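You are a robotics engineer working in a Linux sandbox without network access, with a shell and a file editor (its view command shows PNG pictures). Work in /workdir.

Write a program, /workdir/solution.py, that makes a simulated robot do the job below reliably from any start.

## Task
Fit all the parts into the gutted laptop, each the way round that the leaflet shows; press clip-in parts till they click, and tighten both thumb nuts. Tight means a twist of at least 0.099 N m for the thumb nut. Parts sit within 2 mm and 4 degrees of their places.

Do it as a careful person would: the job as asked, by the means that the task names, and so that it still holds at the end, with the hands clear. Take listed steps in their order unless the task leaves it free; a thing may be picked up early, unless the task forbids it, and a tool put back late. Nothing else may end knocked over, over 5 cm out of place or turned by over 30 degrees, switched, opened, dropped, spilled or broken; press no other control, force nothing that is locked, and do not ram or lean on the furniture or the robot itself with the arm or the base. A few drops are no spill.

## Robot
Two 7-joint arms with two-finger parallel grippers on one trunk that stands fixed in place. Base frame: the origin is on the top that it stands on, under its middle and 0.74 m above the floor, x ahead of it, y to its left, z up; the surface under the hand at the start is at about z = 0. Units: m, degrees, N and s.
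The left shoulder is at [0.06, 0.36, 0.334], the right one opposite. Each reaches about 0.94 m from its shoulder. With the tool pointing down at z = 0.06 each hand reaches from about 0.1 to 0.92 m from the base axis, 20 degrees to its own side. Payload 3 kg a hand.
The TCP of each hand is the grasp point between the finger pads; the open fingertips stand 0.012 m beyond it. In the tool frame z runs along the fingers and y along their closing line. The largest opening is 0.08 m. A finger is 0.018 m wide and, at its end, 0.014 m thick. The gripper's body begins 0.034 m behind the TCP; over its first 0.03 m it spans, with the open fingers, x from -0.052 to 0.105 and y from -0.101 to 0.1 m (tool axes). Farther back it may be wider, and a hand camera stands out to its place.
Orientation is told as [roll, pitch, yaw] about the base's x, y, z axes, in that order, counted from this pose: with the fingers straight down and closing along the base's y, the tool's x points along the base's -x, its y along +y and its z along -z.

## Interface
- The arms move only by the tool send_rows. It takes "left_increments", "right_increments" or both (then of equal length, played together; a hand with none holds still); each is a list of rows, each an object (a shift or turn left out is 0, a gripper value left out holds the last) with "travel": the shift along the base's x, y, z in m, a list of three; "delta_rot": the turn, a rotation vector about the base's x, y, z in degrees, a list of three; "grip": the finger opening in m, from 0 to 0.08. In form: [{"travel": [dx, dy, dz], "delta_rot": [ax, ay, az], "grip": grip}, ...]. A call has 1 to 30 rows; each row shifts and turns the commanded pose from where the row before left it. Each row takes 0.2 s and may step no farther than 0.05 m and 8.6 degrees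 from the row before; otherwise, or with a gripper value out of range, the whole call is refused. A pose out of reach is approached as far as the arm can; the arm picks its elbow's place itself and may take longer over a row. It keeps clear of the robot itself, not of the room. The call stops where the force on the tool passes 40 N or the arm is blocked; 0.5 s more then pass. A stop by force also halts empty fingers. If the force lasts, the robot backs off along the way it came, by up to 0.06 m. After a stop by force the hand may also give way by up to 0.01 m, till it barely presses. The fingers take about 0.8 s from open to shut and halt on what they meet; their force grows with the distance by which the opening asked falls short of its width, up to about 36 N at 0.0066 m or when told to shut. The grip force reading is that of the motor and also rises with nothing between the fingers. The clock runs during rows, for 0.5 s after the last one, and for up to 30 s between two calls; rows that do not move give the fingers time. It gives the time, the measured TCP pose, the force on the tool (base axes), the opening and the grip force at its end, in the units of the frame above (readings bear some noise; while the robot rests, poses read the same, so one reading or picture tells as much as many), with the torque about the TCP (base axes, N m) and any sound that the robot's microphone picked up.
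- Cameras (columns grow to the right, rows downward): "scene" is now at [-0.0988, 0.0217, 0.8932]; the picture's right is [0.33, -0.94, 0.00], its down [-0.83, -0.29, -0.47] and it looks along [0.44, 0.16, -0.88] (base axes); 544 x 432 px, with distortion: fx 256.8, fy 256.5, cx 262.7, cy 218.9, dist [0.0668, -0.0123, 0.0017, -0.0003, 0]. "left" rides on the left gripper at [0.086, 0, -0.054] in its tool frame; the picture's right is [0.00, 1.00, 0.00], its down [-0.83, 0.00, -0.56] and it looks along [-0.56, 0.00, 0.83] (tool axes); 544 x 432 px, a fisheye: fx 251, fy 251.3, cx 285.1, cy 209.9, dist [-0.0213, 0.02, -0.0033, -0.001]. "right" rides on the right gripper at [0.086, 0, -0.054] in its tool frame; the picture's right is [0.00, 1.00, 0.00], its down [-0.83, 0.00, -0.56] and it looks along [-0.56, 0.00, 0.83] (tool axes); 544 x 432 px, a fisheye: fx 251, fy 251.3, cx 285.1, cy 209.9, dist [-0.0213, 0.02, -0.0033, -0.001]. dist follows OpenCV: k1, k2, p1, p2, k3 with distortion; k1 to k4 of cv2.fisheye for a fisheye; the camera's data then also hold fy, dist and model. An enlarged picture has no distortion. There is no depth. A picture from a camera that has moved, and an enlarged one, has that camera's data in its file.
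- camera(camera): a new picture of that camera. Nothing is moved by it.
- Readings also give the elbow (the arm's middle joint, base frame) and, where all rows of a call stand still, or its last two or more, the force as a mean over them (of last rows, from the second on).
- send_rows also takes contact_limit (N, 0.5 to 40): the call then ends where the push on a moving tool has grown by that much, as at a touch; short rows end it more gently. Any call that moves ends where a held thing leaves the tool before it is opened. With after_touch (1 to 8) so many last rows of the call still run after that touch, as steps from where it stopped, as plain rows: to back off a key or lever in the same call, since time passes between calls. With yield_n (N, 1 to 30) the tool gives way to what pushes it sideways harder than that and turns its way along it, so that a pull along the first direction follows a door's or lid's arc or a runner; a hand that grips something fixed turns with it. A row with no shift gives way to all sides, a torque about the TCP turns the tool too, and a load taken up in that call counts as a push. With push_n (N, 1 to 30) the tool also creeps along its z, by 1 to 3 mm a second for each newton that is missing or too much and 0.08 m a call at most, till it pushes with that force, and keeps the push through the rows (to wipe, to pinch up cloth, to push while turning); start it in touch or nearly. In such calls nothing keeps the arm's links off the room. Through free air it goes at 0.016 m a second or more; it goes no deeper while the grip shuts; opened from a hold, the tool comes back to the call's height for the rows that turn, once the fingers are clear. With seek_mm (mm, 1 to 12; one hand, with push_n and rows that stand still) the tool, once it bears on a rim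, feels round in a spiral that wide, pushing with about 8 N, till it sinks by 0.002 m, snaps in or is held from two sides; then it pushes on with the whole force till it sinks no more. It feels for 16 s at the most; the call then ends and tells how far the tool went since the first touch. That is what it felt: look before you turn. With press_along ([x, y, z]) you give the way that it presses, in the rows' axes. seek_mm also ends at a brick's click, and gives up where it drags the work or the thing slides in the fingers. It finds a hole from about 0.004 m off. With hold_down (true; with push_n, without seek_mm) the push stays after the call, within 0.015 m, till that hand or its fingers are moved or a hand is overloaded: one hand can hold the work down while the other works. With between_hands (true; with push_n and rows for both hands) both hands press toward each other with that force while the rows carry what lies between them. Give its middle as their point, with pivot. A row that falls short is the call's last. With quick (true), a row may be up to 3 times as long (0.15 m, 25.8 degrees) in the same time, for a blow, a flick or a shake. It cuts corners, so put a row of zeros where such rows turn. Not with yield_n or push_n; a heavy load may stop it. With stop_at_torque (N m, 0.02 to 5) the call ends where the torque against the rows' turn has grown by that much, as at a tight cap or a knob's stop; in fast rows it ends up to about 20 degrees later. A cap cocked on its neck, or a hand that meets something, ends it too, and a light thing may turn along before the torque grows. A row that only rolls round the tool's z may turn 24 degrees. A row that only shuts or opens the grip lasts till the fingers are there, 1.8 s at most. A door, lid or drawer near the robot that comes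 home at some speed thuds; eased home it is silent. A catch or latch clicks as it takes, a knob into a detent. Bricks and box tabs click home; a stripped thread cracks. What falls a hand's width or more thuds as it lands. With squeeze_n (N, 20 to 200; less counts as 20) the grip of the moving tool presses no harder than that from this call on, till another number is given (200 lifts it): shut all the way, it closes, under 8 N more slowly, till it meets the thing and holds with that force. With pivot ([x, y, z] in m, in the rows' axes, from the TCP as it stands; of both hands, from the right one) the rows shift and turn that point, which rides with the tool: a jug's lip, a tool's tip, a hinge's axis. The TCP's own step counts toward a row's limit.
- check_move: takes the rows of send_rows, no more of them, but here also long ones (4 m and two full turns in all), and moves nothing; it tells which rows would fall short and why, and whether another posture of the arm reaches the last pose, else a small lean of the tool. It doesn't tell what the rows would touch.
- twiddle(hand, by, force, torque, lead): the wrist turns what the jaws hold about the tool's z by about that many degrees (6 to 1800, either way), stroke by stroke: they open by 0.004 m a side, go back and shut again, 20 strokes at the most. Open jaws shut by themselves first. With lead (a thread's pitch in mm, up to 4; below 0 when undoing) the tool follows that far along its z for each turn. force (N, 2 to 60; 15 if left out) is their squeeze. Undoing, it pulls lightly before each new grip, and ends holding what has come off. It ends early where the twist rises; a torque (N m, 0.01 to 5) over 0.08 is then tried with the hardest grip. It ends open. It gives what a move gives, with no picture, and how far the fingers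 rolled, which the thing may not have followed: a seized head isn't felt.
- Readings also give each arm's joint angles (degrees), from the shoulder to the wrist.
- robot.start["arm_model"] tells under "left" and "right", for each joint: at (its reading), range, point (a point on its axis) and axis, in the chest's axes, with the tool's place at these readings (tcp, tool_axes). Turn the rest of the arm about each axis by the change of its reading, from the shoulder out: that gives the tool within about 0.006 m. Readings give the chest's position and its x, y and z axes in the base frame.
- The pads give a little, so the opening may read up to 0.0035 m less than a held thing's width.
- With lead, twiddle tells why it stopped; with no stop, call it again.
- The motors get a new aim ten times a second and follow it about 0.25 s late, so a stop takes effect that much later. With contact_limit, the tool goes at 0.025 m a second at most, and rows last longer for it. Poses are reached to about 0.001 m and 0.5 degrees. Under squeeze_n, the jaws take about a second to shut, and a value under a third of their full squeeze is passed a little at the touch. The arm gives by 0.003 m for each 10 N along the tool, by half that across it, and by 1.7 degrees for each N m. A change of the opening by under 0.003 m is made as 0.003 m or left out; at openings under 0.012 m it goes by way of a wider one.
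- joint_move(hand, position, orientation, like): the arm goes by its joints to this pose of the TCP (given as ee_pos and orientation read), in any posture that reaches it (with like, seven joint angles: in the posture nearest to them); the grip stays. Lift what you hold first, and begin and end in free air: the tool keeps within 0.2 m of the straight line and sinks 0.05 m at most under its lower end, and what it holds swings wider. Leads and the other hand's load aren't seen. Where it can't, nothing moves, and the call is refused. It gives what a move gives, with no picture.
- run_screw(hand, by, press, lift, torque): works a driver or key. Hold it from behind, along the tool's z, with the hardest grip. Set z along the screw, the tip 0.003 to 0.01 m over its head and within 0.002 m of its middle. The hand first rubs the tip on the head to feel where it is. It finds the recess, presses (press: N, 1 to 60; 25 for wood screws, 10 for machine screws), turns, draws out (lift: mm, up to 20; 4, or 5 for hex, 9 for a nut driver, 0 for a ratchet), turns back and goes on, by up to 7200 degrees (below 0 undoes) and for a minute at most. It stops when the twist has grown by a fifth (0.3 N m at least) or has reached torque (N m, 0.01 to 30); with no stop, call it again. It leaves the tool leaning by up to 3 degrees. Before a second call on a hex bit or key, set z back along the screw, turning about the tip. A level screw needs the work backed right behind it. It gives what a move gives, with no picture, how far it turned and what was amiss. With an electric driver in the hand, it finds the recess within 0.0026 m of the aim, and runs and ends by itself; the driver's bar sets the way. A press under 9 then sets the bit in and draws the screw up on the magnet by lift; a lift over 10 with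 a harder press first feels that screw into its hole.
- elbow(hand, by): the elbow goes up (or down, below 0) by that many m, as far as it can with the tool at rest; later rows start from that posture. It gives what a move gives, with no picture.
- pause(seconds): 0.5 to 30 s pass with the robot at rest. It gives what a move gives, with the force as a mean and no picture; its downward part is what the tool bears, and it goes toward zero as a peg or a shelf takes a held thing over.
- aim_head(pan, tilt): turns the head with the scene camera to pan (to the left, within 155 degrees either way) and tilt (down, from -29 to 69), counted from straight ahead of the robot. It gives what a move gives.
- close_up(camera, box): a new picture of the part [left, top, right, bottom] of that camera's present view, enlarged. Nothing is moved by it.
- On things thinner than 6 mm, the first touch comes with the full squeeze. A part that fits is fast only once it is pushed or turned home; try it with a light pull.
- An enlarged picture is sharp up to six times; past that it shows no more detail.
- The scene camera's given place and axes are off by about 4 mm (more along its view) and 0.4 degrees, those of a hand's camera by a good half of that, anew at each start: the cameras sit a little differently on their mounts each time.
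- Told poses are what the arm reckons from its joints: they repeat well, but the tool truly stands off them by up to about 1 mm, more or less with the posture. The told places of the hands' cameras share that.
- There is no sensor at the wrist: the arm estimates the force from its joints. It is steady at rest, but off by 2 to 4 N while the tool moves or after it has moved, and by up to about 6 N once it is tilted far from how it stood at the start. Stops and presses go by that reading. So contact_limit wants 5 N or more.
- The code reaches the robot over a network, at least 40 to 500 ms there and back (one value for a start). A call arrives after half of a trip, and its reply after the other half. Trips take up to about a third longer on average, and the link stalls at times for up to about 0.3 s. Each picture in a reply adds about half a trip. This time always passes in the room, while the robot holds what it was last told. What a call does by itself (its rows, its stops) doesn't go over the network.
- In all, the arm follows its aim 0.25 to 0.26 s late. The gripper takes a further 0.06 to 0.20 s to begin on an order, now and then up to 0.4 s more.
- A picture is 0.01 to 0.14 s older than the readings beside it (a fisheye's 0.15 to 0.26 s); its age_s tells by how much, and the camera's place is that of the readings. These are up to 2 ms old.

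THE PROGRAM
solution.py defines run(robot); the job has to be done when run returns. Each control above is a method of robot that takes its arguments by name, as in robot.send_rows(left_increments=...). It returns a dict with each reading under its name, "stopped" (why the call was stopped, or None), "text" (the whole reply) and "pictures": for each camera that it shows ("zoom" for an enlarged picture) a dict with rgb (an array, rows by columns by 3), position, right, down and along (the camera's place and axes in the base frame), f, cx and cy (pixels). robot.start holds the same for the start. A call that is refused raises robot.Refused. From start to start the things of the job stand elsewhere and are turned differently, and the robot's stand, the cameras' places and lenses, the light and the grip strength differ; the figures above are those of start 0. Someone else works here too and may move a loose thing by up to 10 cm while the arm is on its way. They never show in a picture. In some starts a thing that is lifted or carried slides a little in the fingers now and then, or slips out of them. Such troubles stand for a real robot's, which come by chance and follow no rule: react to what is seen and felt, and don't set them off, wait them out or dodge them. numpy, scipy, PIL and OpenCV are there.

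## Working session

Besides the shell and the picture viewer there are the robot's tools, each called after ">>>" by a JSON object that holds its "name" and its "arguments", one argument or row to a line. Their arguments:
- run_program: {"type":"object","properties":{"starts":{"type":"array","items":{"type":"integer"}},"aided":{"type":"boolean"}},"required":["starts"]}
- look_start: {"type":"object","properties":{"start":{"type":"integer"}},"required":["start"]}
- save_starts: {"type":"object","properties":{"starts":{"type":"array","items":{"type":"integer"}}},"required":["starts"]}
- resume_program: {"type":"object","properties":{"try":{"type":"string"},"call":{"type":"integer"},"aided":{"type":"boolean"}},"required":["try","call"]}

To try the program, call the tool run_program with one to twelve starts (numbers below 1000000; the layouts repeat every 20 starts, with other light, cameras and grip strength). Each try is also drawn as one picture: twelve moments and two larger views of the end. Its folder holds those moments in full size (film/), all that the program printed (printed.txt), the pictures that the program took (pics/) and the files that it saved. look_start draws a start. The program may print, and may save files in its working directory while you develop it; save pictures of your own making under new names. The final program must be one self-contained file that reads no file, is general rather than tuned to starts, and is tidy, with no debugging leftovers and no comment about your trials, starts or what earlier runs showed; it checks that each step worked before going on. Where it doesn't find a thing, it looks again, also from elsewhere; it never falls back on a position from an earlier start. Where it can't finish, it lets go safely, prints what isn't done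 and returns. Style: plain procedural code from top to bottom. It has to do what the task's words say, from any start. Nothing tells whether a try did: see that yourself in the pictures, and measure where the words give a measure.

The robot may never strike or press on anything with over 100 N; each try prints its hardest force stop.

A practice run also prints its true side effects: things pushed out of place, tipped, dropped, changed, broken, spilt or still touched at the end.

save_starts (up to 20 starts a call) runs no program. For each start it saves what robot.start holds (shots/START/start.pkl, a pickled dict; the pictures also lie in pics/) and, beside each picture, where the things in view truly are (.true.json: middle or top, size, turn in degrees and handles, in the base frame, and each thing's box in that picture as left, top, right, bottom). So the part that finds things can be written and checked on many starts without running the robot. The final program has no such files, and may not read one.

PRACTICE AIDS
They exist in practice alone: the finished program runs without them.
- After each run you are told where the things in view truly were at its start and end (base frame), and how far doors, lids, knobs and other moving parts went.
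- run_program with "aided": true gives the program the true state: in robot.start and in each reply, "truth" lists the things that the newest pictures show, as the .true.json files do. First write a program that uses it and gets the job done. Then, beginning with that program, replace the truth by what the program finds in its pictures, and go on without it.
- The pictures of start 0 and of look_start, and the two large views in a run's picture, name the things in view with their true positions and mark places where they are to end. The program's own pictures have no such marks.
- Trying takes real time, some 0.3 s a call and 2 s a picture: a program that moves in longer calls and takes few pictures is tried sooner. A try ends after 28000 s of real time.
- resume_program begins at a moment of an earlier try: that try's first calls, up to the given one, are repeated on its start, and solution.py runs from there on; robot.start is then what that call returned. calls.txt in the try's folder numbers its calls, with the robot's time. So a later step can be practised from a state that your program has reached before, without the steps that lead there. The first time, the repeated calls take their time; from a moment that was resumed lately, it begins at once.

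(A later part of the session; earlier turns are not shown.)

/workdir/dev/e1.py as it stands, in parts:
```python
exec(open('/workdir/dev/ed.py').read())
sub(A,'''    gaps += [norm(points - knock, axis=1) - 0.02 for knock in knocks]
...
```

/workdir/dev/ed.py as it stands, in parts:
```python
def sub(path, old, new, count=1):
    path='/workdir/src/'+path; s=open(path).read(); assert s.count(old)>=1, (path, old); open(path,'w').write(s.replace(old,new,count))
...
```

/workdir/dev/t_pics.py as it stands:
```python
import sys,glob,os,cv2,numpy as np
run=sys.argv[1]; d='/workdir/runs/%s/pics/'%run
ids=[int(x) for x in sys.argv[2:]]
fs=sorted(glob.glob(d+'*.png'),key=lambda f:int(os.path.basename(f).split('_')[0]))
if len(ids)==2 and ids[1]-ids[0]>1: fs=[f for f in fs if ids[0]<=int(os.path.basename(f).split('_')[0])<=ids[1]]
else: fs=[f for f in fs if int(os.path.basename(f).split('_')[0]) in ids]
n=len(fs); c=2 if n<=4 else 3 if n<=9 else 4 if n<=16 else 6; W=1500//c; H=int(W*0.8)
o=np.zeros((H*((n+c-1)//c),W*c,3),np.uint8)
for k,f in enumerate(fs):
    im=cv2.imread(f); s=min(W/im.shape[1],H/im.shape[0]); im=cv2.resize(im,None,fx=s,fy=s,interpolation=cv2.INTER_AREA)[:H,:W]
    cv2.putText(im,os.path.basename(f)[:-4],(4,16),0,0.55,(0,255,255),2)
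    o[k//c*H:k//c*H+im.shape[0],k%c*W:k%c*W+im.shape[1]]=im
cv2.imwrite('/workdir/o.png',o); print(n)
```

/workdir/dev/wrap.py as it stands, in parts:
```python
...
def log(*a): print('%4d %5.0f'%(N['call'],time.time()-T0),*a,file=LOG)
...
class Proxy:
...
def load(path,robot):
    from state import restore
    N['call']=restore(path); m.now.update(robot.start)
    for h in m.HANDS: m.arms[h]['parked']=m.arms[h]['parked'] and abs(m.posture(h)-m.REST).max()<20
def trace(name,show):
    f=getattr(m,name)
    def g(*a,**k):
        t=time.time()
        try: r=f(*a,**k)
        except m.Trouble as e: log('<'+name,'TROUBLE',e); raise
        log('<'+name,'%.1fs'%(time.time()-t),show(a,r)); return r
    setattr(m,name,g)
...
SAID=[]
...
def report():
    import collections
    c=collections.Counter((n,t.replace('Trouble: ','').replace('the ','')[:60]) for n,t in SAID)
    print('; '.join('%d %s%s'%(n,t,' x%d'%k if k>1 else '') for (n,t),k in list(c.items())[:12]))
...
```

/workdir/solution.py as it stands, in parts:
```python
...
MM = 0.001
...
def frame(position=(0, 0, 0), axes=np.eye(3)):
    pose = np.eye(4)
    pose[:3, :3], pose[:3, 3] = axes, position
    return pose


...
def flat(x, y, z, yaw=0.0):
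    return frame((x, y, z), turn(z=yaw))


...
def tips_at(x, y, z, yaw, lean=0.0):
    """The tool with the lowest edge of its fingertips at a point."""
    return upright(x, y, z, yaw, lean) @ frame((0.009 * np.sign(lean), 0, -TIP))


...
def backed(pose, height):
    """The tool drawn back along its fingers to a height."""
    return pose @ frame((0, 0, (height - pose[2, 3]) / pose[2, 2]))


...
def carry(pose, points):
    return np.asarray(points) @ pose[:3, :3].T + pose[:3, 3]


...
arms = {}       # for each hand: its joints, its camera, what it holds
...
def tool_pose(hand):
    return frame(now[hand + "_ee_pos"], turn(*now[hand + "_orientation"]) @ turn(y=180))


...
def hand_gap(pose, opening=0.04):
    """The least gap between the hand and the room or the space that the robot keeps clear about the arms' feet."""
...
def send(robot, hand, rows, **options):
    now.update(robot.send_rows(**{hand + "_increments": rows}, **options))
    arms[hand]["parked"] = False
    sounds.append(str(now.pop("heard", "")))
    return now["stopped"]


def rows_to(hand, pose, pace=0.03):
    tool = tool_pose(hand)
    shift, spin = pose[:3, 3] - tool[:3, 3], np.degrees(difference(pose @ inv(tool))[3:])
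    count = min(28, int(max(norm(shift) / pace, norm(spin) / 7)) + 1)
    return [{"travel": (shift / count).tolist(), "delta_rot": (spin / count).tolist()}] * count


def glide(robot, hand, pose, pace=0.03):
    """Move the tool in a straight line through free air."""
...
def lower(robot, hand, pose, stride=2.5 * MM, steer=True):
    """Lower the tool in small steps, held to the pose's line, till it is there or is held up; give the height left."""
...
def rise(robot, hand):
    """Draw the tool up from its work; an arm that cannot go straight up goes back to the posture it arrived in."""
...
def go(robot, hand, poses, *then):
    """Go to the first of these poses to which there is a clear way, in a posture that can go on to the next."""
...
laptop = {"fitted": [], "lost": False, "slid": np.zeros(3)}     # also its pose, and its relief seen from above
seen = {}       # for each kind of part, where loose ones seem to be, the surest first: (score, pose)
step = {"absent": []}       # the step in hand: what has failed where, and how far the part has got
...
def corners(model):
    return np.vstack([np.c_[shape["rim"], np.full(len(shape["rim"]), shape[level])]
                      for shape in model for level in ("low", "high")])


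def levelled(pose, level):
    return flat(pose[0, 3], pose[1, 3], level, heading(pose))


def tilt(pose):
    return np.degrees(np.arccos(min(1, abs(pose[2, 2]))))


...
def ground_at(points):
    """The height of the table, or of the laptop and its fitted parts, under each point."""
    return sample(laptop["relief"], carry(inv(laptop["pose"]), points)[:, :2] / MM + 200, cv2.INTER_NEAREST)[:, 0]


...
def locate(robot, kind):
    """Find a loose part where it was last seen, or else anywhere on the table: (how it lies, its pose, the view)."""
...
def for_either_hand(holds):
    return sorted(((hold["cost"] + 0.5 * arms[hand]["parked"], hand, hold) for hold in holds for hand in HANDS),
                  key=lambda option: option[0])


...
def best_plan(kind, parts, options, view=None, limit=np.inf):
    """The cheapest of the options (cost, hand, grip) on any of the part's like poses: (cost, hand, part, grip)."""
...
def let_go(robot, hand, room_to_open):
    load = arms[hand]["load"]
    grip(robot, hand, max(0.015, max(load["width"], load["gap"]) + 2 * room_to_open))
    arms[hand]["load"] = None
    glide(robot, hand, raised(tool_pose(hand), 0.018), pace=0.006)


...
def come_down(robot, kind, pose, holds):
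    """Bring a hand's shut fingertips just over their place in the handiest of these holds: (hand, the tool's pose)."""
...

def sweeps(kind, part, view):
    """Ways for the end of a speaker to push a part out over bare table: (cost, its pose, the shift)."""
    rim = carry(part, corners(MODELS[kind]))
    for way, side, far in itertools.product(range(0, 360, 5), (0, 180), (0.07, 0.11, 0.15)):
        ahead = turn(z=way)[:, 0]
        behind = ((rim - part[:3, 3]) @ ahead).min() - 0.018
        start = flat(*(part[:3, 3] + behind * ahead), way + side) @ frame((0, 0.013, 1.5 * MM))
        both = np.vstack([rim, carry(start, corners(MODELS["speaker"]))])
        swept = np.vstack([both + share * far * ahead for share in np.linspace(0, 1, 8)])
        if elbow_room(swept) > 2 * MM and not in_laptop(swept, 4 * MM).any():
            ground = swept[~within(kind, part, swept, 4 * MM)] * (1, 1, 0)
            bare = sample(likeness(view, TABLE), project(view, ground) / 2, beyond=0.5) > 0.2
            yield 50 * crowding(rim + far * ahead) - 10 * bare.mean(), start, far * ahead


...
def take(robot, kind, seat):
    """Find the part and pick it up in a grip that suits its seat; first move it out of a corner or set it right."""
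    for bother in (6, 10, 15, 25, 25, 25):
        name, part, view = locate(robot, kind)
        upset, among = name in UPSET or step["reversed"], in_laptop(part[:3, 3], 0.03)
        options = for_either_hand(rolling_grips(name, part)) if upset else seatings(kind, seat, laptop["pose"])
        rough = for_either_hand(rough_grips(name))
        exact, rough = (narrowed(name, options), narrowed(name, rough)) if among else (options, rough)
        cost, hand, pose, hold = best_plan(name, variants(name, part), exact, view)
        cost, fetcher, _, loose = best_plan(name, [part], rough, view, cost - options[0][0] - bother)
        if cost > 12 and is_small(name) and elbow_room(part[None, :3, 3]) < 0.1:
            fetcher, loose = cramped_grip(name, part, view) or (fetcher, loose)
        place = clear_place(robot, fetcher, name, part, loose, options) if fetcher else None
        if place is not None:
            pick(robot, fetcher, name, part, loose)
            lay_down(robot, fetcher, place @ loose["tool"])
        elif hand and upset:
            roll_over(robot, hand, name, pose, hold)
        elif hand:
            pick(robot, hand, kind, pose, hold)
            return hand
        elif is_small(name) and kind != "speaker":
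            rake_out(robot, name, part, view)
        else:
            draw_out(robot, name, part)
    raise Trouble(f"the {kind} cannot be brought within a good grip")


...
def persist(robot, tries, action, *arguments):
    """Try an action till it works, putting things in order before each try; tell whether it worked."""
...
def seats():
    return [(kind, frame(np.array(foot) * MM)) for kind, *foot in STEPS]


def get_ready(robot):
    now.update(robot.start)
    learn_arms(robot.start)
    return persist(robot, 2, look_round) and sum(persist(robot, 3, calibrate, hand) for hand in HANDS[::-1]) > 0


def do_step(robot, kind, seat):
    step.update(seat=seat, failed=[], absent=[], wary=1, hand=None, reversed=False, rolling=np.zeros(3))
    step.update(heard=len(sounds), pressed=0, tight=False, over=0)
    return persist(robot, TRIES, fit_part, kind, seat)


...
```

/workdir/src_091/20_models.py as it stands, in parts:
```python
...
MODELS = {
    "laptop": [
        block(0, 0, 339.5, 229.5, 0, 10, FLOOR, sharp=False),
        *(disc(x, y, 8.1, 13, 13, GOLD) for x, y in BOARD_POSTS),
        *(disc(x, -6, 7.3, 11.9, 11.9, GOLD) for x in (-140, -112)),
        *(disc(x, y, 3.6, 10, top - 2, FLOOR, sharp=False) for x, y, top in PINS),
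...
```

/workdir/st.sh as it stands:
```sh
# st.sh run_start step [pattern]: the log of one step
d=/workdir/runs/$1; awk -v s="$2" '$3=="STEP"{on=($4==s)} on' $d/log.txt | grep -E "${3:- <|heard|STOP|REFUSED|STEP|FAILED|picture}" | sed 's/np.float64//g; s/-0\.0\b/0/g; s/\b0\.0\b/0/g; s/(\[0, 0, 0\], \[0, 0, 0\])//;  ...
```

```bash
cd /workdir; for r in 230 150 50; do echo == $r; W=190 sh st.sh 090_start$r 50 'LOCATE|locate|PICK|pick|Trouble|DROP|drop' | head -32; done
```

```text
== 230
249 <locate ('hard disk', '(277.21 290.01 -0.40 | -0.01 -0.00 -87.09)')
256 <pick TROUBLE the hard disk is not where it was
256 SAY Trouble: the hard disk is not where it was.
314 <locate ('hard disk', '(278.73 284.39 7.92 | -15.93 0.49 -88.17)')
322 fit pick v 68 (278.07 284.30 6.75 | -15.97 0.41 -88.11) d (0.18 0.03 -0.11 | -0.03 -0.19 -0.01) ±(0.14 0.05 0.13 | 0.32 0.14 0.10) share 0.71
327 <pick TROUBLE the fingers met something on their way to the hard disk
327 SAY Trouble: the fingers met something on their way to the hard disk.
381 <locate ('hard disk', '(278.71 283.89 8.12 | -15.94 0.34 -88.16)')
393 fit pick v 87 (277.78 284.57 6.58 | -15.77 -0.10 -87.97) d (-0.14 -0.51 0.27 | -0.30 0.12 -0.03) ±(0.15 0.05 0.14 | 0.32 0.15 0.10) share 0.81
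397 <pick TROUBLE the fingers met something on their way to the hard disk
397 SAY Trouble: the fingers met something on their way to the hard disk.
455 <locate ('hard disk', '(278.74 283.64 7.75 | -15.93 0.16 -88.16)')
469 fit pick v 106 (277.91 283.30 6.44 | -16.62 -0.22 -87.99) d (-0.00 -0.02 0.05 | 0.04 0.10 0.02) ±(0.16 0.07 0.18 | 0.91 0.40 0.11) share 0.51
473 <pick TROUBLE the fingers met something on their way to the hard disk
473 SAY Trouble: the fingers met something on their way to the hard disk.
523 <locate ('hard disk', '(278.40 283.76 8.09 | -15.95 0.22 -88.16)')
531 fit pick v 125 (278.10 284.25 6.84 | -15.90 0.37 -88.11) d (0.12 -0.14 -0.09 | -0.08 -0.28 0.03) ±(0.14 0.05 0.12 | 0.32 0.14 0.10) share 0.72
535 <pick TROUBLE the fingers met something on their way to the hard disk
535 SAY Trouble: the fingers met something on their way to the hard disk.
590 <locate ('hard disk', '(278.26 283.97 7.98 | -15.84 0.34 -88.16)')
601 fit pick v 144 (277.96 284.53 6.68 | -15.66 -0.03 -87.97) d (-0.16 -0.08 0.25 | -0.21 0.18 -0.03) ±(0.15 0.05 0.13 | 0.32 0.15 0.10) share 0.80
605 <pick TROUBLE the fingers met something on their way to the hard disk
605 SAY Trouble: the fingers met something on their way to the hard disk.
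662 <locate ('hard disk', '(278.26 283.48 7.96 | -15.92 0.18 -88.14)')
680 fit pick v 164 (277.67 284.33 6.62 | -15.97 0.37 -87.99) d (0.00 0.02 0.12 | 0.04 -0.01 -0.01) ±(0.21 0.05 0.08 | 0.21 0.08 0.10) share 0.72
684 <pick TROUBLE the fingers met something on their way to the hard disk
684 SAY Trouble: the fingers met something on their way to the hard disk.
741 <locate ('hard disk', '(278.37 284.24 7.50 | -16.11 0.66 -88.52)')
754 fit pick v 184 (278.25 284.84 6.80 | -15.98 0.34 -88.45) d (0.10 0.48 0.03 | 0.08 0.05 -0.10) ±(0.17 0.06 0.19 | 0.39 0.21 0.12) share 0.66
757 <pick TROUBLE the fingers met something on their way to the hard disk
757 SAY Trouble: the fingers met something on their way to the hard disk.
813 <locate ('hard disk', '(276.40 283.44 7.71 | -15.84 0.90 -88.28)')
== 150
276 <locate ('solid state stick', '(274.80 289.91 6.05 | -35.07 -0.23 -89.49)')
287 fit pick v 59 (274.88 290.32 6.74 | -38.29 0.20 -89.70) d (0.27 -0.04 0.24 | -0.89 0.20 0.00) ±(0.12 0.04 0.19 | 0.73 0.20 0.08) share 0.82
291 <pick TROUBLE the fingers met something on their way to the solid state stick
291 SAY Trouble: the fingers met something on their way to the solid state stick.
296 <locate ('solid state stick', '(275.48 290.06 6.23 | -35.06 0.01 -89.45)')
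308 <pick TROUBLE the right hand fell short of its aim
308 SAY Trouble: the right hand fell short of its aim.
314 <locate ('solid state stick', '(275.13 291.72 6.17 | -38.66 0.25 -90.23)')
324 <pick TROUBLE the left hand was stopped: stopped in row 2 (left hand): the force on the tool passed its limit at 44 N (the readings are from after the stop); the commanded pose is now th
324 SAY Trouble: the left hand was stopped: stopped in row 2 (left hand): the force on the tool passed its limit at 44 N (the readings are from after the stop); the commanded pose is now the
328 <locate ('solid state stick', '(275.50 289.78 6.07 | -35.03 0.02 -89.62)')
338 <pick TROUBLE the left hand was stopped: stopped in row 2 (left hand): the force on the tool passed its limit at 40 N (the readings are from after the stop); the commanded pose is now th
338 SAY Trouble: the left hand was stopped: stopped in row 2 (left hand): the force on the tool passed its limit at 40 N (the readings are from after the stop); the commanded pose is now the
343 <locate ('solid state stick', '(275.24 290.05 6.12 | -34.96 0.09 -89.50)')
355 <pick TROUBLE the right hand fell short of its aim
355 SAY Trouble: the right hand fell short of its aim.
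361 <locate ('solid state stick', '(278.37 292.17 0.05 | -0.00 0.00 -90.18)')
373 fit pick v 71 (276.24 294.98 0.10 | -0.01 0.00 -90.11) d (-0.00 -0.10 0.07 | -0.01 0.00 0.02) ±(0.32 0.07 0.26 | 0.16 0.15 0.13) share 0.24
377 <pick TROUBLE the fingers met something on their way to the solid state stick
377 SAY Trouble: the fingers met something on their way to the solid state stick.
381 <locate ('solid state stick', '(277.77 291.76 0.06 | -0.00 0.01 -90.18)')
386 <pick TROUBLE the solid state stick is not where it was
386 SAY Trouble: the solid state stick is not where it was.
456 <locate ('solid state stick', '(283.26 -212.25 12.16 | -13.39 5.16 13.39)')
462 <pick TROUBLE the solid state stick is not where it was
462 SAY Trouble: the solid state stick is not where it was.
509 <locate ('solid state stick', '(276.20 290.33 7.16 | -32.96 1.24 -90.41)')
520 <pick TROUBLE the right hand has no clear way to its aim
520 SAY Trouble: the right hand has no clear way to its aim.
580 <locate ('solid state stick', '(275.88 290.24 6.49 | -34.94 0.61 -90.00)')
592 <pick TROUBLE the left hand was stopped: stopped in row 2 (left hand): the force on the tool passed its limit at 45 N (the readings are from after the stop); the commanded pose is now th
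592 SAY Trouble: the left hand was stopped: stopped in row 2 (left hand): the force on the tool passed its limit at 45 N (the readings are from after the stop); the commanded pose is now the
== 50
282 <locate ('port board', '(272.59 290.58 7.23 | -34.97 1.83 -90.00)')
292 fit pick v 59 (272.30 290.05 8.59 | -36.40 0.29 -90.31) d (-0.01 0.18 0.14 | -0.32 0.10 0.01) ±(0.17 0.04 0.18 | 0.43 0.20 0.11) share 0.82
296 <pick TROUBLE the fingers met something on their way to the port board
296 SAY Trouble: the fingers met something on their way to the port board.
301 <locate ('port board', '(272.36 290.31 7.48 | -34.87 1.45 -90.15)')
316 fit pick v 62 (273.27 288.90 7.95 | -35.93 0.33 -89.88) d (0.15 0.07 0.24 | -0.28 -0.07 0.01) ±(0.15 0.04 0.18 | 0.42 0.21 0.10) share 0.77
321 <pick TROUBLE the fingers met something on their way to the port board
321 SAY Trouble: the fingers met something on their way to the port board.
326 <locate ('port board', '(274.03 288.76 7.89 | -33.21 0.17 -89.88)')
334 fit pick v 65 (273.37 289.30 7.93 | -35.37 0.28 -90.04) d (-0.01 0.01 -0.05 | -0.40 0.03 -0.02) ±(0.23 0.15 0.24 | 0.65 0.27 0.16) share 0.31
338 <pick TROUBLE the fingers met something on their way to the port board
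338 SAY Trouble: the fingers met something on their way to the port board.
342 <locate ('port board', '(252.08 291.18 7.19 | -10.38 -2.79 -104.47)')
354 fit pick v 68 (253.29 293.15 10.43 | -7.95 -1.37 -105.71) d (0.11 0.43 0.96 | -1.70 -1.37 0.50) ±(0.23 0.05 0.19 | 0.49 0.21 0.13) share 0.70
363 <pick TROUBLE the fingers did not close on the port board
363 SAY Trouble: the fingers did not close on the port board.
483 <locate TROUBLE the port board is nowhere to be seen
483 SAY Trouble: the port board is nowhere to be seen.
588 <locate TROUBLE the port board is nowhere to be seen
588 SAY Trouble: the port board is nowhere to be seen.
686 <locate TROUBLE the port board is nowhere to be seen
686 SAY Trouble: the port board is nowhere to be seen.
783 <locate TROUBLE the port board is nowhere to be seen
783 SAY Trouble: the port board is nowhere to be seen.
888 <locate TROUBLE the port board is nowhere to be seen
888 SAY Trouble: the port board is nowhere to be seen.
997 <locate TROUBLE the port board is nowhere to be seen
997 SAY Trouble: the port board is nowhere to be seen.
```

```bash
cd /workdir; ls; cat t_lean.py; ls runs | grep ^090; python dev/t_pics.py 090_start230 340 420
```

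```text
build.sh
dev
ends087.txt
exp1.py
exp2.py
exp3.py
fl.sh
lg.sh
mont.py
o.png
o1.png
pics
runs
shots
sm.sh
solution.py
src
src_043
src_050
src_055
src_061
src_064
src_066
src_070
src_078
src_082
src_083
src_087
src_091
st.sh
start0
study.sh
t_lean.py
t_slide.py
whole.py
import sys,os; sys.path.insert(0,'/workdir/dev')
from wrap import *
V=[('port board',.2795,.262),('port board',.277,.275),('port board',.272,.29),('port board',.281,.255),('ram module',.275,.29),('solid state stick',.273,.29),
   ('wifi card',.272,.285),('speaker',.273,.285),('hinge cover',.270,.285),('cooling fan',.279,.285),('hard disk',.279,.285),('processor',.275,.285)]
def variant(robot):
    for i in range(12):
        try: os.mkdir('/workdir/dev/locks/%d'%i); return i
        except FileExistsError: pass
        except OSError: break
    return int(robot.start['pictures']['scene']['rgb'].sum())%12
def run(robot):
    kind,x,y=V[variant(robot)]
    robot=Proxy(robot); m.get_ready(robot)
    S=m.seats(); m.do_step(robot,*S[0])
    seat=[s for k,s in S if k==kind][0]
    m.step.update(seat=seat, failed=[], absent=[], wary=1, hand=None, reversed=False, rolling=np.zeros(3))
    def drop(robot):
        hand=m.take(robot,kind,seat); load=m.arms[hand]['load']
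        rim=m.MODELS[kind][0]['rim']; yaw0=-88 if np.ptp(rim[:,0])>np.ptp(rim[:,1]) else 2
        for yaw in (yaw0,yaw0+180):
            target=m.flat(x,y,0.02,yaw); tool=target@m.inv(load['pose'])
            try: m.go(robot,hand,[m.backed(tool,m.CRUISE)],tool); break
            except m.Trouble: pass
        m.glide(robot,hand,tool,pace=0.01); m.let_go(robot,hand,0.008)
        m.seen[kind].insert(0,(1,m.levelled(target,0)))
    m.persist(robot,4,drop); log('STEP 50',kind); SAID.clear()
    ok=m.do_step(robot,kind,seat); print(kind,x,y,ok); report()
    for h in m.HANDS: m.persist(robot,2,m.park,h)
090_start10
090_start110
090_start130
090_start150
090_start170
090_start190
090_start210
090_start230
090_start250
090_start30
090_start50
090_start70
21
```

View /workdir/o.png

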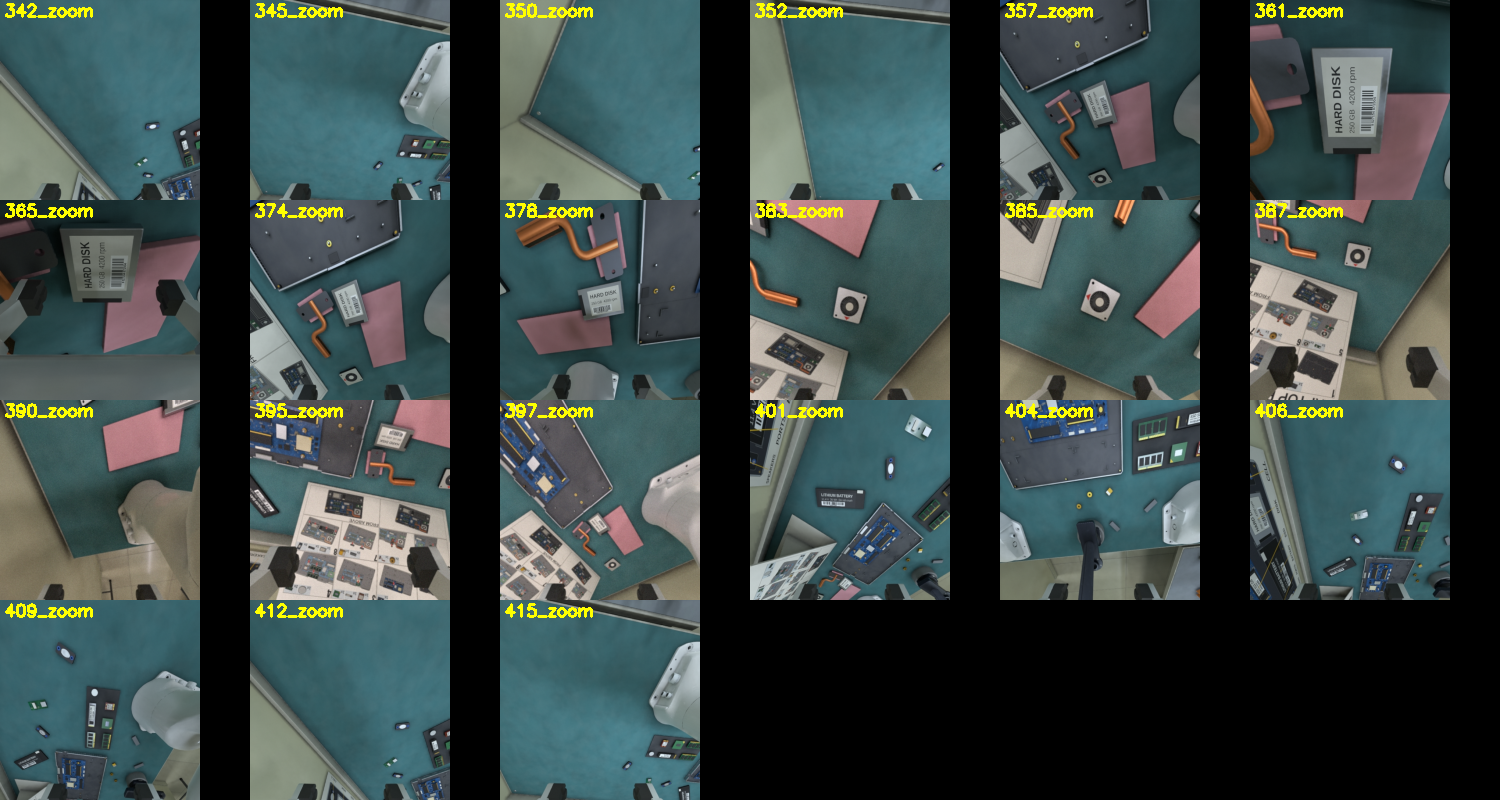

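```bash
cd /workdir; grep -n "^def send" -A32 src/30_arms.py; grep -n "^def glide" -A22 src/30_arms.py; grep -n "^def rise" -A12 src/30_arms.py; grep -n "^TRAY\|^TIP\|^CRUISE" src/*.py; sed -n 1,14p src/20_models.py >/dev/null; grep -n '"laptop": \[' -A8 src/20_models.py; grep -n '"port board": \[$' -A5 src/20_models.py; grep -n '"heat sink": \[$' -A5 src/20_models.py; cat dev/wrap.py | head -80
```

```text
276:def send(robot, hand, rows, **options):
277-    now.update(robot.send_rows(**{hand + "_increments": rows}, **options))
278-    arms[hand]["parked"] = False
279-    sounds.append(str(now.pop("heard", "")))
280-    return now["stopped"]
281-
282-
283-def rows_to(hand, pose, pace=0.03):
284-    tool = tool_pose(hand)
285-    shift, spin = pose[:3, 3] - tool[:3, 3], np.degrees(difference(pose @ inv(tool))[3:])
286-    count = min(28, int(max(norm(shift) / pace, norm(spin) / 7)) + 1)
287-    return [{"travel": (shift / count).tolist(), "delta_rot": (spin / count).tolist()}] * count
288-
289-
290-def glide(robot, hand, pose, pace=0.03):
291-    """Move the tool in a straight line through free air."""
292-    for _ in range(3):
293-        if send(robot, hand, rows_to(hand, pose, pace) + [{}]):
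294-            raise Trouble(f"the {hand} hand was stopped: {now['stopped']}")
295-        if norm(tool_pose(hand)[:3, 3] - pose[:3, 3]) < 3 * MM:
296-            return
297-    raise Trouble(f"the {hand} hand fell short of its aim")
298-
299-
300-def lower(robot, hand, pose, stride=2.5 * MM, steer=True):
301-    """Lower the tool in small steps, held to the pose's line, till it is there or is held up; give the height left."""
302-    asked = tool_pose(hand)[2, 3]
303-    while True:
304-        tool = tool_pose(hand)
305-        left, lag = tool[2, 3] - pose[2, 3], tool[2, 3] - asked
306-        if lag > 2.5 * MM:
307-            send(robot, hand, [{"travel": [0, 0, (lag - 0.5 * MM) / 2]}] * 2)
308-        if left < 0.25 * MM or lag > 2.5 * MM:
290:def glide(robot, hand, pose, pace=0.03):
291-    """Move the tool in a straight line through free air."""
292-    for _ in range(3):
293-        if send(robot, hand, rows_to(hand, pose, pace) + [{}]):
294-            raise Trouble(f"the {hand} hand was stopped: {now['stopped']}")
295-        if norm(tool_pose(hand)[:3, 3] - pose[:3, 3]) < 3 * MM:
296-            return
297-    raise Trouble(f"the {hand} hand fell short of its aim")
298-
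299-
300-def lower(robot, hand, pose, stride=2.5 * MM, steer=True):
301-    """Lower the tool in small steps, held to the pose's line, till it is there or is held up; give the height left."""
302-    asked = tool_pose(hand)[2, 3]
303-    while True:
304-        tool = tool_pose(hand)
305-        left, lag = tool[2, 3] - pose[2, 3], tool[2, 3] - asked
306-        if lag > 2.5 * MM:
307-            send(robot, hand, [{"travel": [0, 0, (lag - 0.5 * MM) / 2]}] * 2)
308-        if left < 0.25 * MM or lag > 2.5 * MM:
309-            return left
310-        down = max(min(left, stride), 0.5 * MM)
311-        asked -= down
312-        miss = steer * np.r_[pose[:2, 3] - tool[:2, 3], 0, difference(pose @ inv(tool))[3:]]
363:def rise(robot, hand):
364-    """Draw the tool up from its work; an arm that cannot go straight up goes back to the posture it arrived in."""
365-    try:
366-        if tool_pose(hand)[2, 3] < arms[hand]["ceiling"] - 5 * MM:
367-            glide(robot, hand, backed(tool_pose(hand), arms[hand]["ceiling"]), pace=0.015)
368-    except Trouble:
369-        if now["stopped"] or not swing(robot, hand, arms[hand]["arrived"]):
370-            raise
371-
372-
373-def follow(robot, hand, joints, pose=None):
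374-    way = route(hand, posture(hand), joints, balls(other(hand), posture(other(hand))))
375-    return way and all(swing(robot, hand, stop) for stop in way[:-1]) and swing(robot, hand, joints, pose)
src/10_base.py:18:TIP = 0.0127        # the fingertips beyond the tool's point
src/20_models.py:125:TRAY = 14 * MM                        # the height of the cards on their tray
src/30_arms.py:9:CRUISE = 0.07           # the tool's height over all that lies on the table
55:    "laptop": [
56-        block(0, 0, 339.5, 229.5, 0, 10, FLOOR, sharp=False),
57-        *(disc(x, y, 8.1, 13, 13, GOLD) for x, y in BOARD_POSTS),
58-        *(disc(x, -6, 7.3, 11.9, 11.9, GOLD) for x in (-140, -112)),
59-        *(disc(x, y, 3.6, 10, top - 2, FLOOR, sharp=False) for x, y, top in PINS),
60-        *(disc(x, y, 1.9, top, top, WHITE) for x, y, top in PINS),
61-        *(disc(x, y, 6, 10, 16.2, DARK, sharp=False) for x, y in BOSSES),
62-        *(disc(x, y, 3.2, 16.3, 16.3, GOLD) for x, y in BOSSES),
63-        *(block(x, 105, 40, 12, 10, 16.8, STEEL, sharp=False) for x in (-57, 57)),
101:    "port board": [
102-        block(0, 0, 62.25, 28.15, 0, 1.56, GREEN, 2), block(-23.5, 0, 16.5, 14.5, 1.56, 9.3, STEEL),
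103-        block(10.55, 0, 8.9, 18, 1.56, 7.8, WHITE), *(disc(x, 0, 4.4, 1.57, 1.57, HOLE) for x in (-3, 25))],
104-    "heat sink": [
105-        block(0, 0, 30, 76, 10.7, 13.7, GREY, 4), *(disc(0, y, 5.9, 13.71, 13.71, HOLE) for y in (-30, 30)),
106-        block(-86.8, 46.2, 57.8, 16.2, 0, 13.3, COPPER),
104:    "heat sink": [
105-        block(0, 0, 30, 76, 10.7, 13.7, GREY, 4), *(disc(0, y, 5.9, 13.71, 13.71, HOLE) for y in (-30, 30)),
106-        block(-86.8, 46.2, 57.8, 16.2, 0, 13.3, COPPER),
107-        prism(np.vstack([pipe_side(-5), pipe_side(5)[::-1]]), 13.8, 15.5, COPPER)],
108-    "thumb nut": [
109-        disc(0, 0, 15, 9, 9, GOLD), disc(0, 0, 16.2, 0, 8.3, HOLE, sharp=False), disc(0, 0, 5.9, 9.01, 9.01, HOLE)],
import sys,time,pickle,traceback
sys.path.insert(0,'/workdir/dev')
import numpy as np, cv2
import main as m
np.set_printoptions(suppress=True,linewidth=200,legacy='1.25')
LOG=open('log.txt','w',buffering=1); T0=time.time(); N=dict(pic=0,call=0)
def log(*a): print('%4d %5.0f'%(N['call'],time.time()-T0),*a,file=LOG)
def ps(p):
    e=m.Rotation.from_matrix(p[:3,:3]).as_euler('xyz',degrees=True); return '(%.2f %.2f %.2f | %.2f %.2f %.2f)'%(*(p[:3,3]*1e3),*e)
class Proxy:
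    def __init__(s,r): s._r=r; s.start=r.start; s.Refused=r.Refused
    def __getattr__(s,name):
        f=getattr(s._r,name)
        def call(**k):
            N['call']+=1
            try: r=f(**k)
            except s.Refused as e: log(name,'REFUSED',e); N['call']-=1; raise
            if name in('camera','close_up','aim_head','check_move'): return r
            h=k.get('hand') or ('left' if 'left_increments' in k else 'right')
            opt={a:b for a,b in k.items() if 'increments' not in a and a not in('hand','position','orientation','like')}
            dq=np.abs(np.array(k['like'])-r[h+'_joint angles']).max().round() if 'like' in k else ''
            extra=[l for l in r['text'].split('\n') if not l.startswith(('left_','right_','time_s','chest','head pan','stopped in')) and 'joints allow' not in l]
            rows=k.get(h+'_increments')
            if rows: dq=np.round(np.sum([x.get('travel',[0,0,0]) for x in rows],0)*1e3,1).tolist(),np.round(np.sum([x.get('delta_rot',[0,0,0]) for x in rows],0),1).tolist()
            log(name[:4],h[0],opt or '',dq,'t',r['time_s'],'(%.1f %.1f %.1f)'%tuple(np.array(r[h+'_ee_pos'])*1e3),r[h+'_orientation'],'F',r[h+'_contact_force'],'gap',r[h+'_finger_gap'],'gf',r[h+'_gripper_force'],'STOP %s'%r['stopped'] if r['stopped'] else '',' / '.join(extra)[:400])
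            return r
        return call
def pack(v):
    d={k:x for k,x in v.items() if k not in('rgb','hidden','maps')}
    d['jpg']=cv2.imencode('.jpg',np.clip(v['rgb'][...,::-1]*0.85,0,255).astype(np.uint8),[1,96,cv2.IMWRITE_JPEG_SAMPLING_FACTOR,cv2.IMWRITE_JPEG_SAMPLING_FACTOR_444])[1]; d['hid']=cv2.imencode('.png',v['hidden'])[1]; return d
_pic=m.picture_of
def pic(robot,hand,point,reach):
    v=_pic(robot,hand,point,reach); v['n']=N['pic']; N['pic']+=1; v['hand']=hand; v['tool']=m.tool_pose(hand)
    pickle.dump(pack(v),open('v_%03d.pkl'%v['n'],'wb')); log('picture',v['n'],hand,np.round(point,3),reach); return v
m.picture_of=pic
def save(tag):
    room={k:v for k,v in m.room.items() if k!='views'}; room['seen']=m.seen; room['step']=m.step
    pickle.dump((room,m.arms,{k:v for k,v in m.now.items() if k!='pictures'},dict(m.laptop,model=m.MODELS['laptop']),N['call']),open('ck_%s.pkl'%tag,'wb')); log('CHECKPOINT',tag,'call',N['call'])
def load(path,robot):
    from state import restore
    N['call']=restore(path); m.now.update(robot.start)
    for h in m.HANDS: m.arms[h]['parked']=m.arms[h]['parked'] and abs(m.posture(h)-m.REST).max()<20
def trace(name,show):
    f=getattr(m,name)
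    def g(*a,**k):
        t=time.time()
        try: r=f(*a,**k)
        except m.Trouble as e: log('<'+name,'TROUBLE',e); raise
        log('<'+name,'%.1fs'%(time.time()-t),show(a,r)); return r
    setattr(m,name,g)
def trace2(name,show):
    f=getattr(m,name)
    def g(*a,**k):
        t=time.time(); r=f(*a,**k)
        if sys._getframe(1).f_code.co_name!='clear_place': log('<'+name,'%.1fs'%(time.time()-t),show(a,r))
        return r
    setattr(m,name,g)
def sd(c): 
    s=np.sqrt(np.diag(c)); return '±(%.2f %.2f %.2f | %.2f %.2f %.2f)'%(*(s[:3]*1e3),*np.degrees(s[3:]))
_fit=m.fit
def fit(model,guess,spread,view,reach):
    r=_fit(model,guess,spread,view,reach)
    if sys._getframe(1).f_code.co_name not in('outline_fit','calibrate','true_mount'):
        log('   fit',sys._getframe(1).f_code.co_name,'v',view.get('n'),ps(r[0]),'d',ps(m.inv(guess)@r[0]),sd(r[1]),'share %.2f'%r[2])
    return r
m.fit=fit
trace('locate',lambda a,r:(r[0],ps(r[1])))
trace('calibrate',lambda a,r:(a[1],ps(m.arms[a[1]]['mount']),ps(m.laptop['pose'])))
trace2('best_plan',lambda a,r:(round(r[0],1),r[1],round(m.heading(r[2])),ps(r[3]['tool']),r[3].get('exact'),round(r[3]['opening']*1e3)) if r[1] else None)
trace('clear_place',lambda a,r:r is not None and ps(r))
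trace('pick',lambda a,r:ps(m.arms[a[1]]['load']['pose']@a[4]['tool']))
trace('set_in',lambda a,r:round(r*1e3,1))
trace('press',lambda a,r:r)
trace('push',lambda a,r:round(r*1e3,1))
trace('come_down',lambda a,r:(r[0],ps(r[1])))
trace('draw_out',lambda a,r:'')
trace('slide_laptop',lambda a,r:np.round(m.laptop['slid'],3))
trace('find_laptop',lambda a,r:ps(m.laptop['pose']))
trace('tighten_again',lambda a,r:r)
trace('lay_down',lambda a,r:'')
```

```bash
cd /workdir; cat > /tmp/e.py <<'EOF'
exec(open('/workdir/dev/ed.py').read())
sub(H,'''def sweeps(kind, part, view):''','''def leaning(kind, part):
    """Whether a part has fallen so that it stands aslant, with one edge on the table."""
    return kind != "main board" and tilt(part) > 10 and carry(part, corners(MODELS[kind]))[:, 2].min() < 4 * MM


def shove_off(robot, kind, part):
    """Push a part off what it leans on, with the shut fingertips behind its high edge; tell whether a hand could."""
    middle = carry(part, corners(MODELS[kind][:1]).mean(0))
    slope = flat(*middle[:2], 0, np.degrees(np.arctan2(part[1, 2], part[0, 2])))
    rim = carry(inv(slope) @ part, corners(MODELS[kind]))
    (back, _, edge), holds = rim[rim[:, 0].argmin()], []
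    shift = slope[:3, 0] * (min(-back, 0.04) + 6 * MM)
    for yaw, aside in itertools.product(range(0, 360, 90), np.array([0, 0.5, -0.5]) * rim[:, 1].max()):
        path = [(x, aside + y, 0) for x in np.arange(back - 0.032, 0, MM) for y in np.linspace(-0.014, 0.014, 8)]
        level = max(edge - 5 * MM, ground_at(carry(slope, path)).max() + 2 * MM)
        tool = tips_at(back - (0.018 if yaw % 180 else 0.013), aside, level, yaw)
        if level < edge + MODELS[kind][0]["high"] / 2 and hand_gap(frame(shift) @ slope @ tool, 0) > 0:
            holds.append({"cost": 2 * bool(aside), "spare": 0, "opening": 0, "tool": tool})
    if not best_plan(kind, [slope], for_either_hand(holds))[1]:
        return False
    hand, tool = come_down(robot, kind, slope, holds)
    lower(robot, hand, tool)
    rows = [{"travel": [0, 0, MM]}] + rows_to(hand, frame(shift) @ tool_pose(hand), 3 * MM)
    send(robot, hand, rows + [{"travel": (-2 * MM * slope[:3, 0]).tolist()}] * 2, contact_limit=12, after_touch=2)
    rise(robot, hand)
    return True


def sweeps(kind, part, view):''')
sub(R,'''        name, part, view = locate(robot, kind)
''','''        name, part, view = locate(robot, kind)
        if step["failed"] and bother < 15 and leaning(name, part) and shove_off(robot, name, part):
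            continue
''')
EOF
python /tmp/e.py; sh build.sh; python dev/unused.py
cat > t_lean.py <<'EOF'
import sys,os; sys.path.insert(0,'/workdir/dev')
from wrap import *
trace('shove_off',lambda a,r:r)
V=[('port board',.272,.29),('solid state stick',.273,.29),('hard disk',.279,.285),('ram module',.272,.29),('port board',.275,.27),
   ('battery','wall',-0.0,0.008),('battery','wall',0.17,0.012),('hard disk','wall',0.03,0.008),('cooling fan','wall',0.03,0.008),('ram module','wall',0.03,0.003),('port board','wall',0.0,0.003),('speaker','wall',0.0,0.003)]
def variant(robot):
    for i in range(12):
        try: os.mkdir('/workdir/dev/locks/%d'%i); return i
        except FileExistsError: pass
        except OSError: break
    return int(robot.start['pictures']['scene']['rgb'].sum())%12
def run(robot):
    kind,*where=V[variant(robot)]
    robot=Proxy(robot); m.get_ready(robot)
    S=m.seats()
    if where[0]!='wall' or kind=='ram module': m.do_step(robot,*S[0])
    seat=[s for k,s in S if k==kind][0]
    m.step.update(seat=seat, failed=[], absent=[], wary=1, hand=None, reversed=False, rolling=np.zeros(3))
    def drop(robot):
        hand=m.take(robot,kind,seat); load=m.arms[hand]['load']
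        rim=m.MODELS[kind][0]['rim']; yaw0=-88 if np.ptp(rim[:,0])>np.ptp(rim[:,1]) else 2
        if where[0]=='wall':
            x,y,_=m.carry(m.laptop['pose'],(where[1],-0.1148-where[2],0)); z=0.024
        else: (x,y),z=where,0.02
        for yaw in (yaw0,yaw0+180):
            target=m.flat(x,y,z,yaw); tool=target@m.inv(load['pose'])
            try: m.go(robot,hand,[m.backed(tool,m.CRUISE)],tool); break
            except m.Trouble: pass
        m.glide(robot,hand,tool,pace=0.01); m.let_go(robot,hand,0.008)
        m.seen[kind].insert(0,(1,m.levelled(target,0)))
    m.persist(robot,4,drop); log('STEP 50',kind); SAID.clear()
    m.TRIES=5
    ok=m.do_step(robot,kind,seat); print(kind,where,ok); report()
    for h in m.HANDS: m.persist(robot,2,m.park,h)
EOF
rm -rf dev/locks; mkdir dev/locks; cp t_lean.py solution.py; sed -n 64,70p src/20_models.py
```

```text
unused global run
shadows roll_over leaning
long [] 2074 lines
        *(block(x, 105, 36.6, 8.5, 18, 18, WHITE) for x in (-57, 57)),
        *(block(*wall, 10, 17.6, FLOOR, sharp=False) for wall in WALLS),
        *(block(*wall, 17.7, 17.7, STEEL) for wall in WALLS)],
    "main board": [
        block(0, 0, 208.15, 108.15, 0, 1.6, BLUE, 2), block(-19, 0, 21.7, 29.7, 1.6, 10.6, STEEL, 0.7),
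        disc(-98, 48, 4.5, 1.61, 1.61, HOLE), disc(98, -48, 4.5, 1.61, 1.61, HOLE),
        block(-68, 16, 34, 34, 1.6, 4.9, BEIGE),
```

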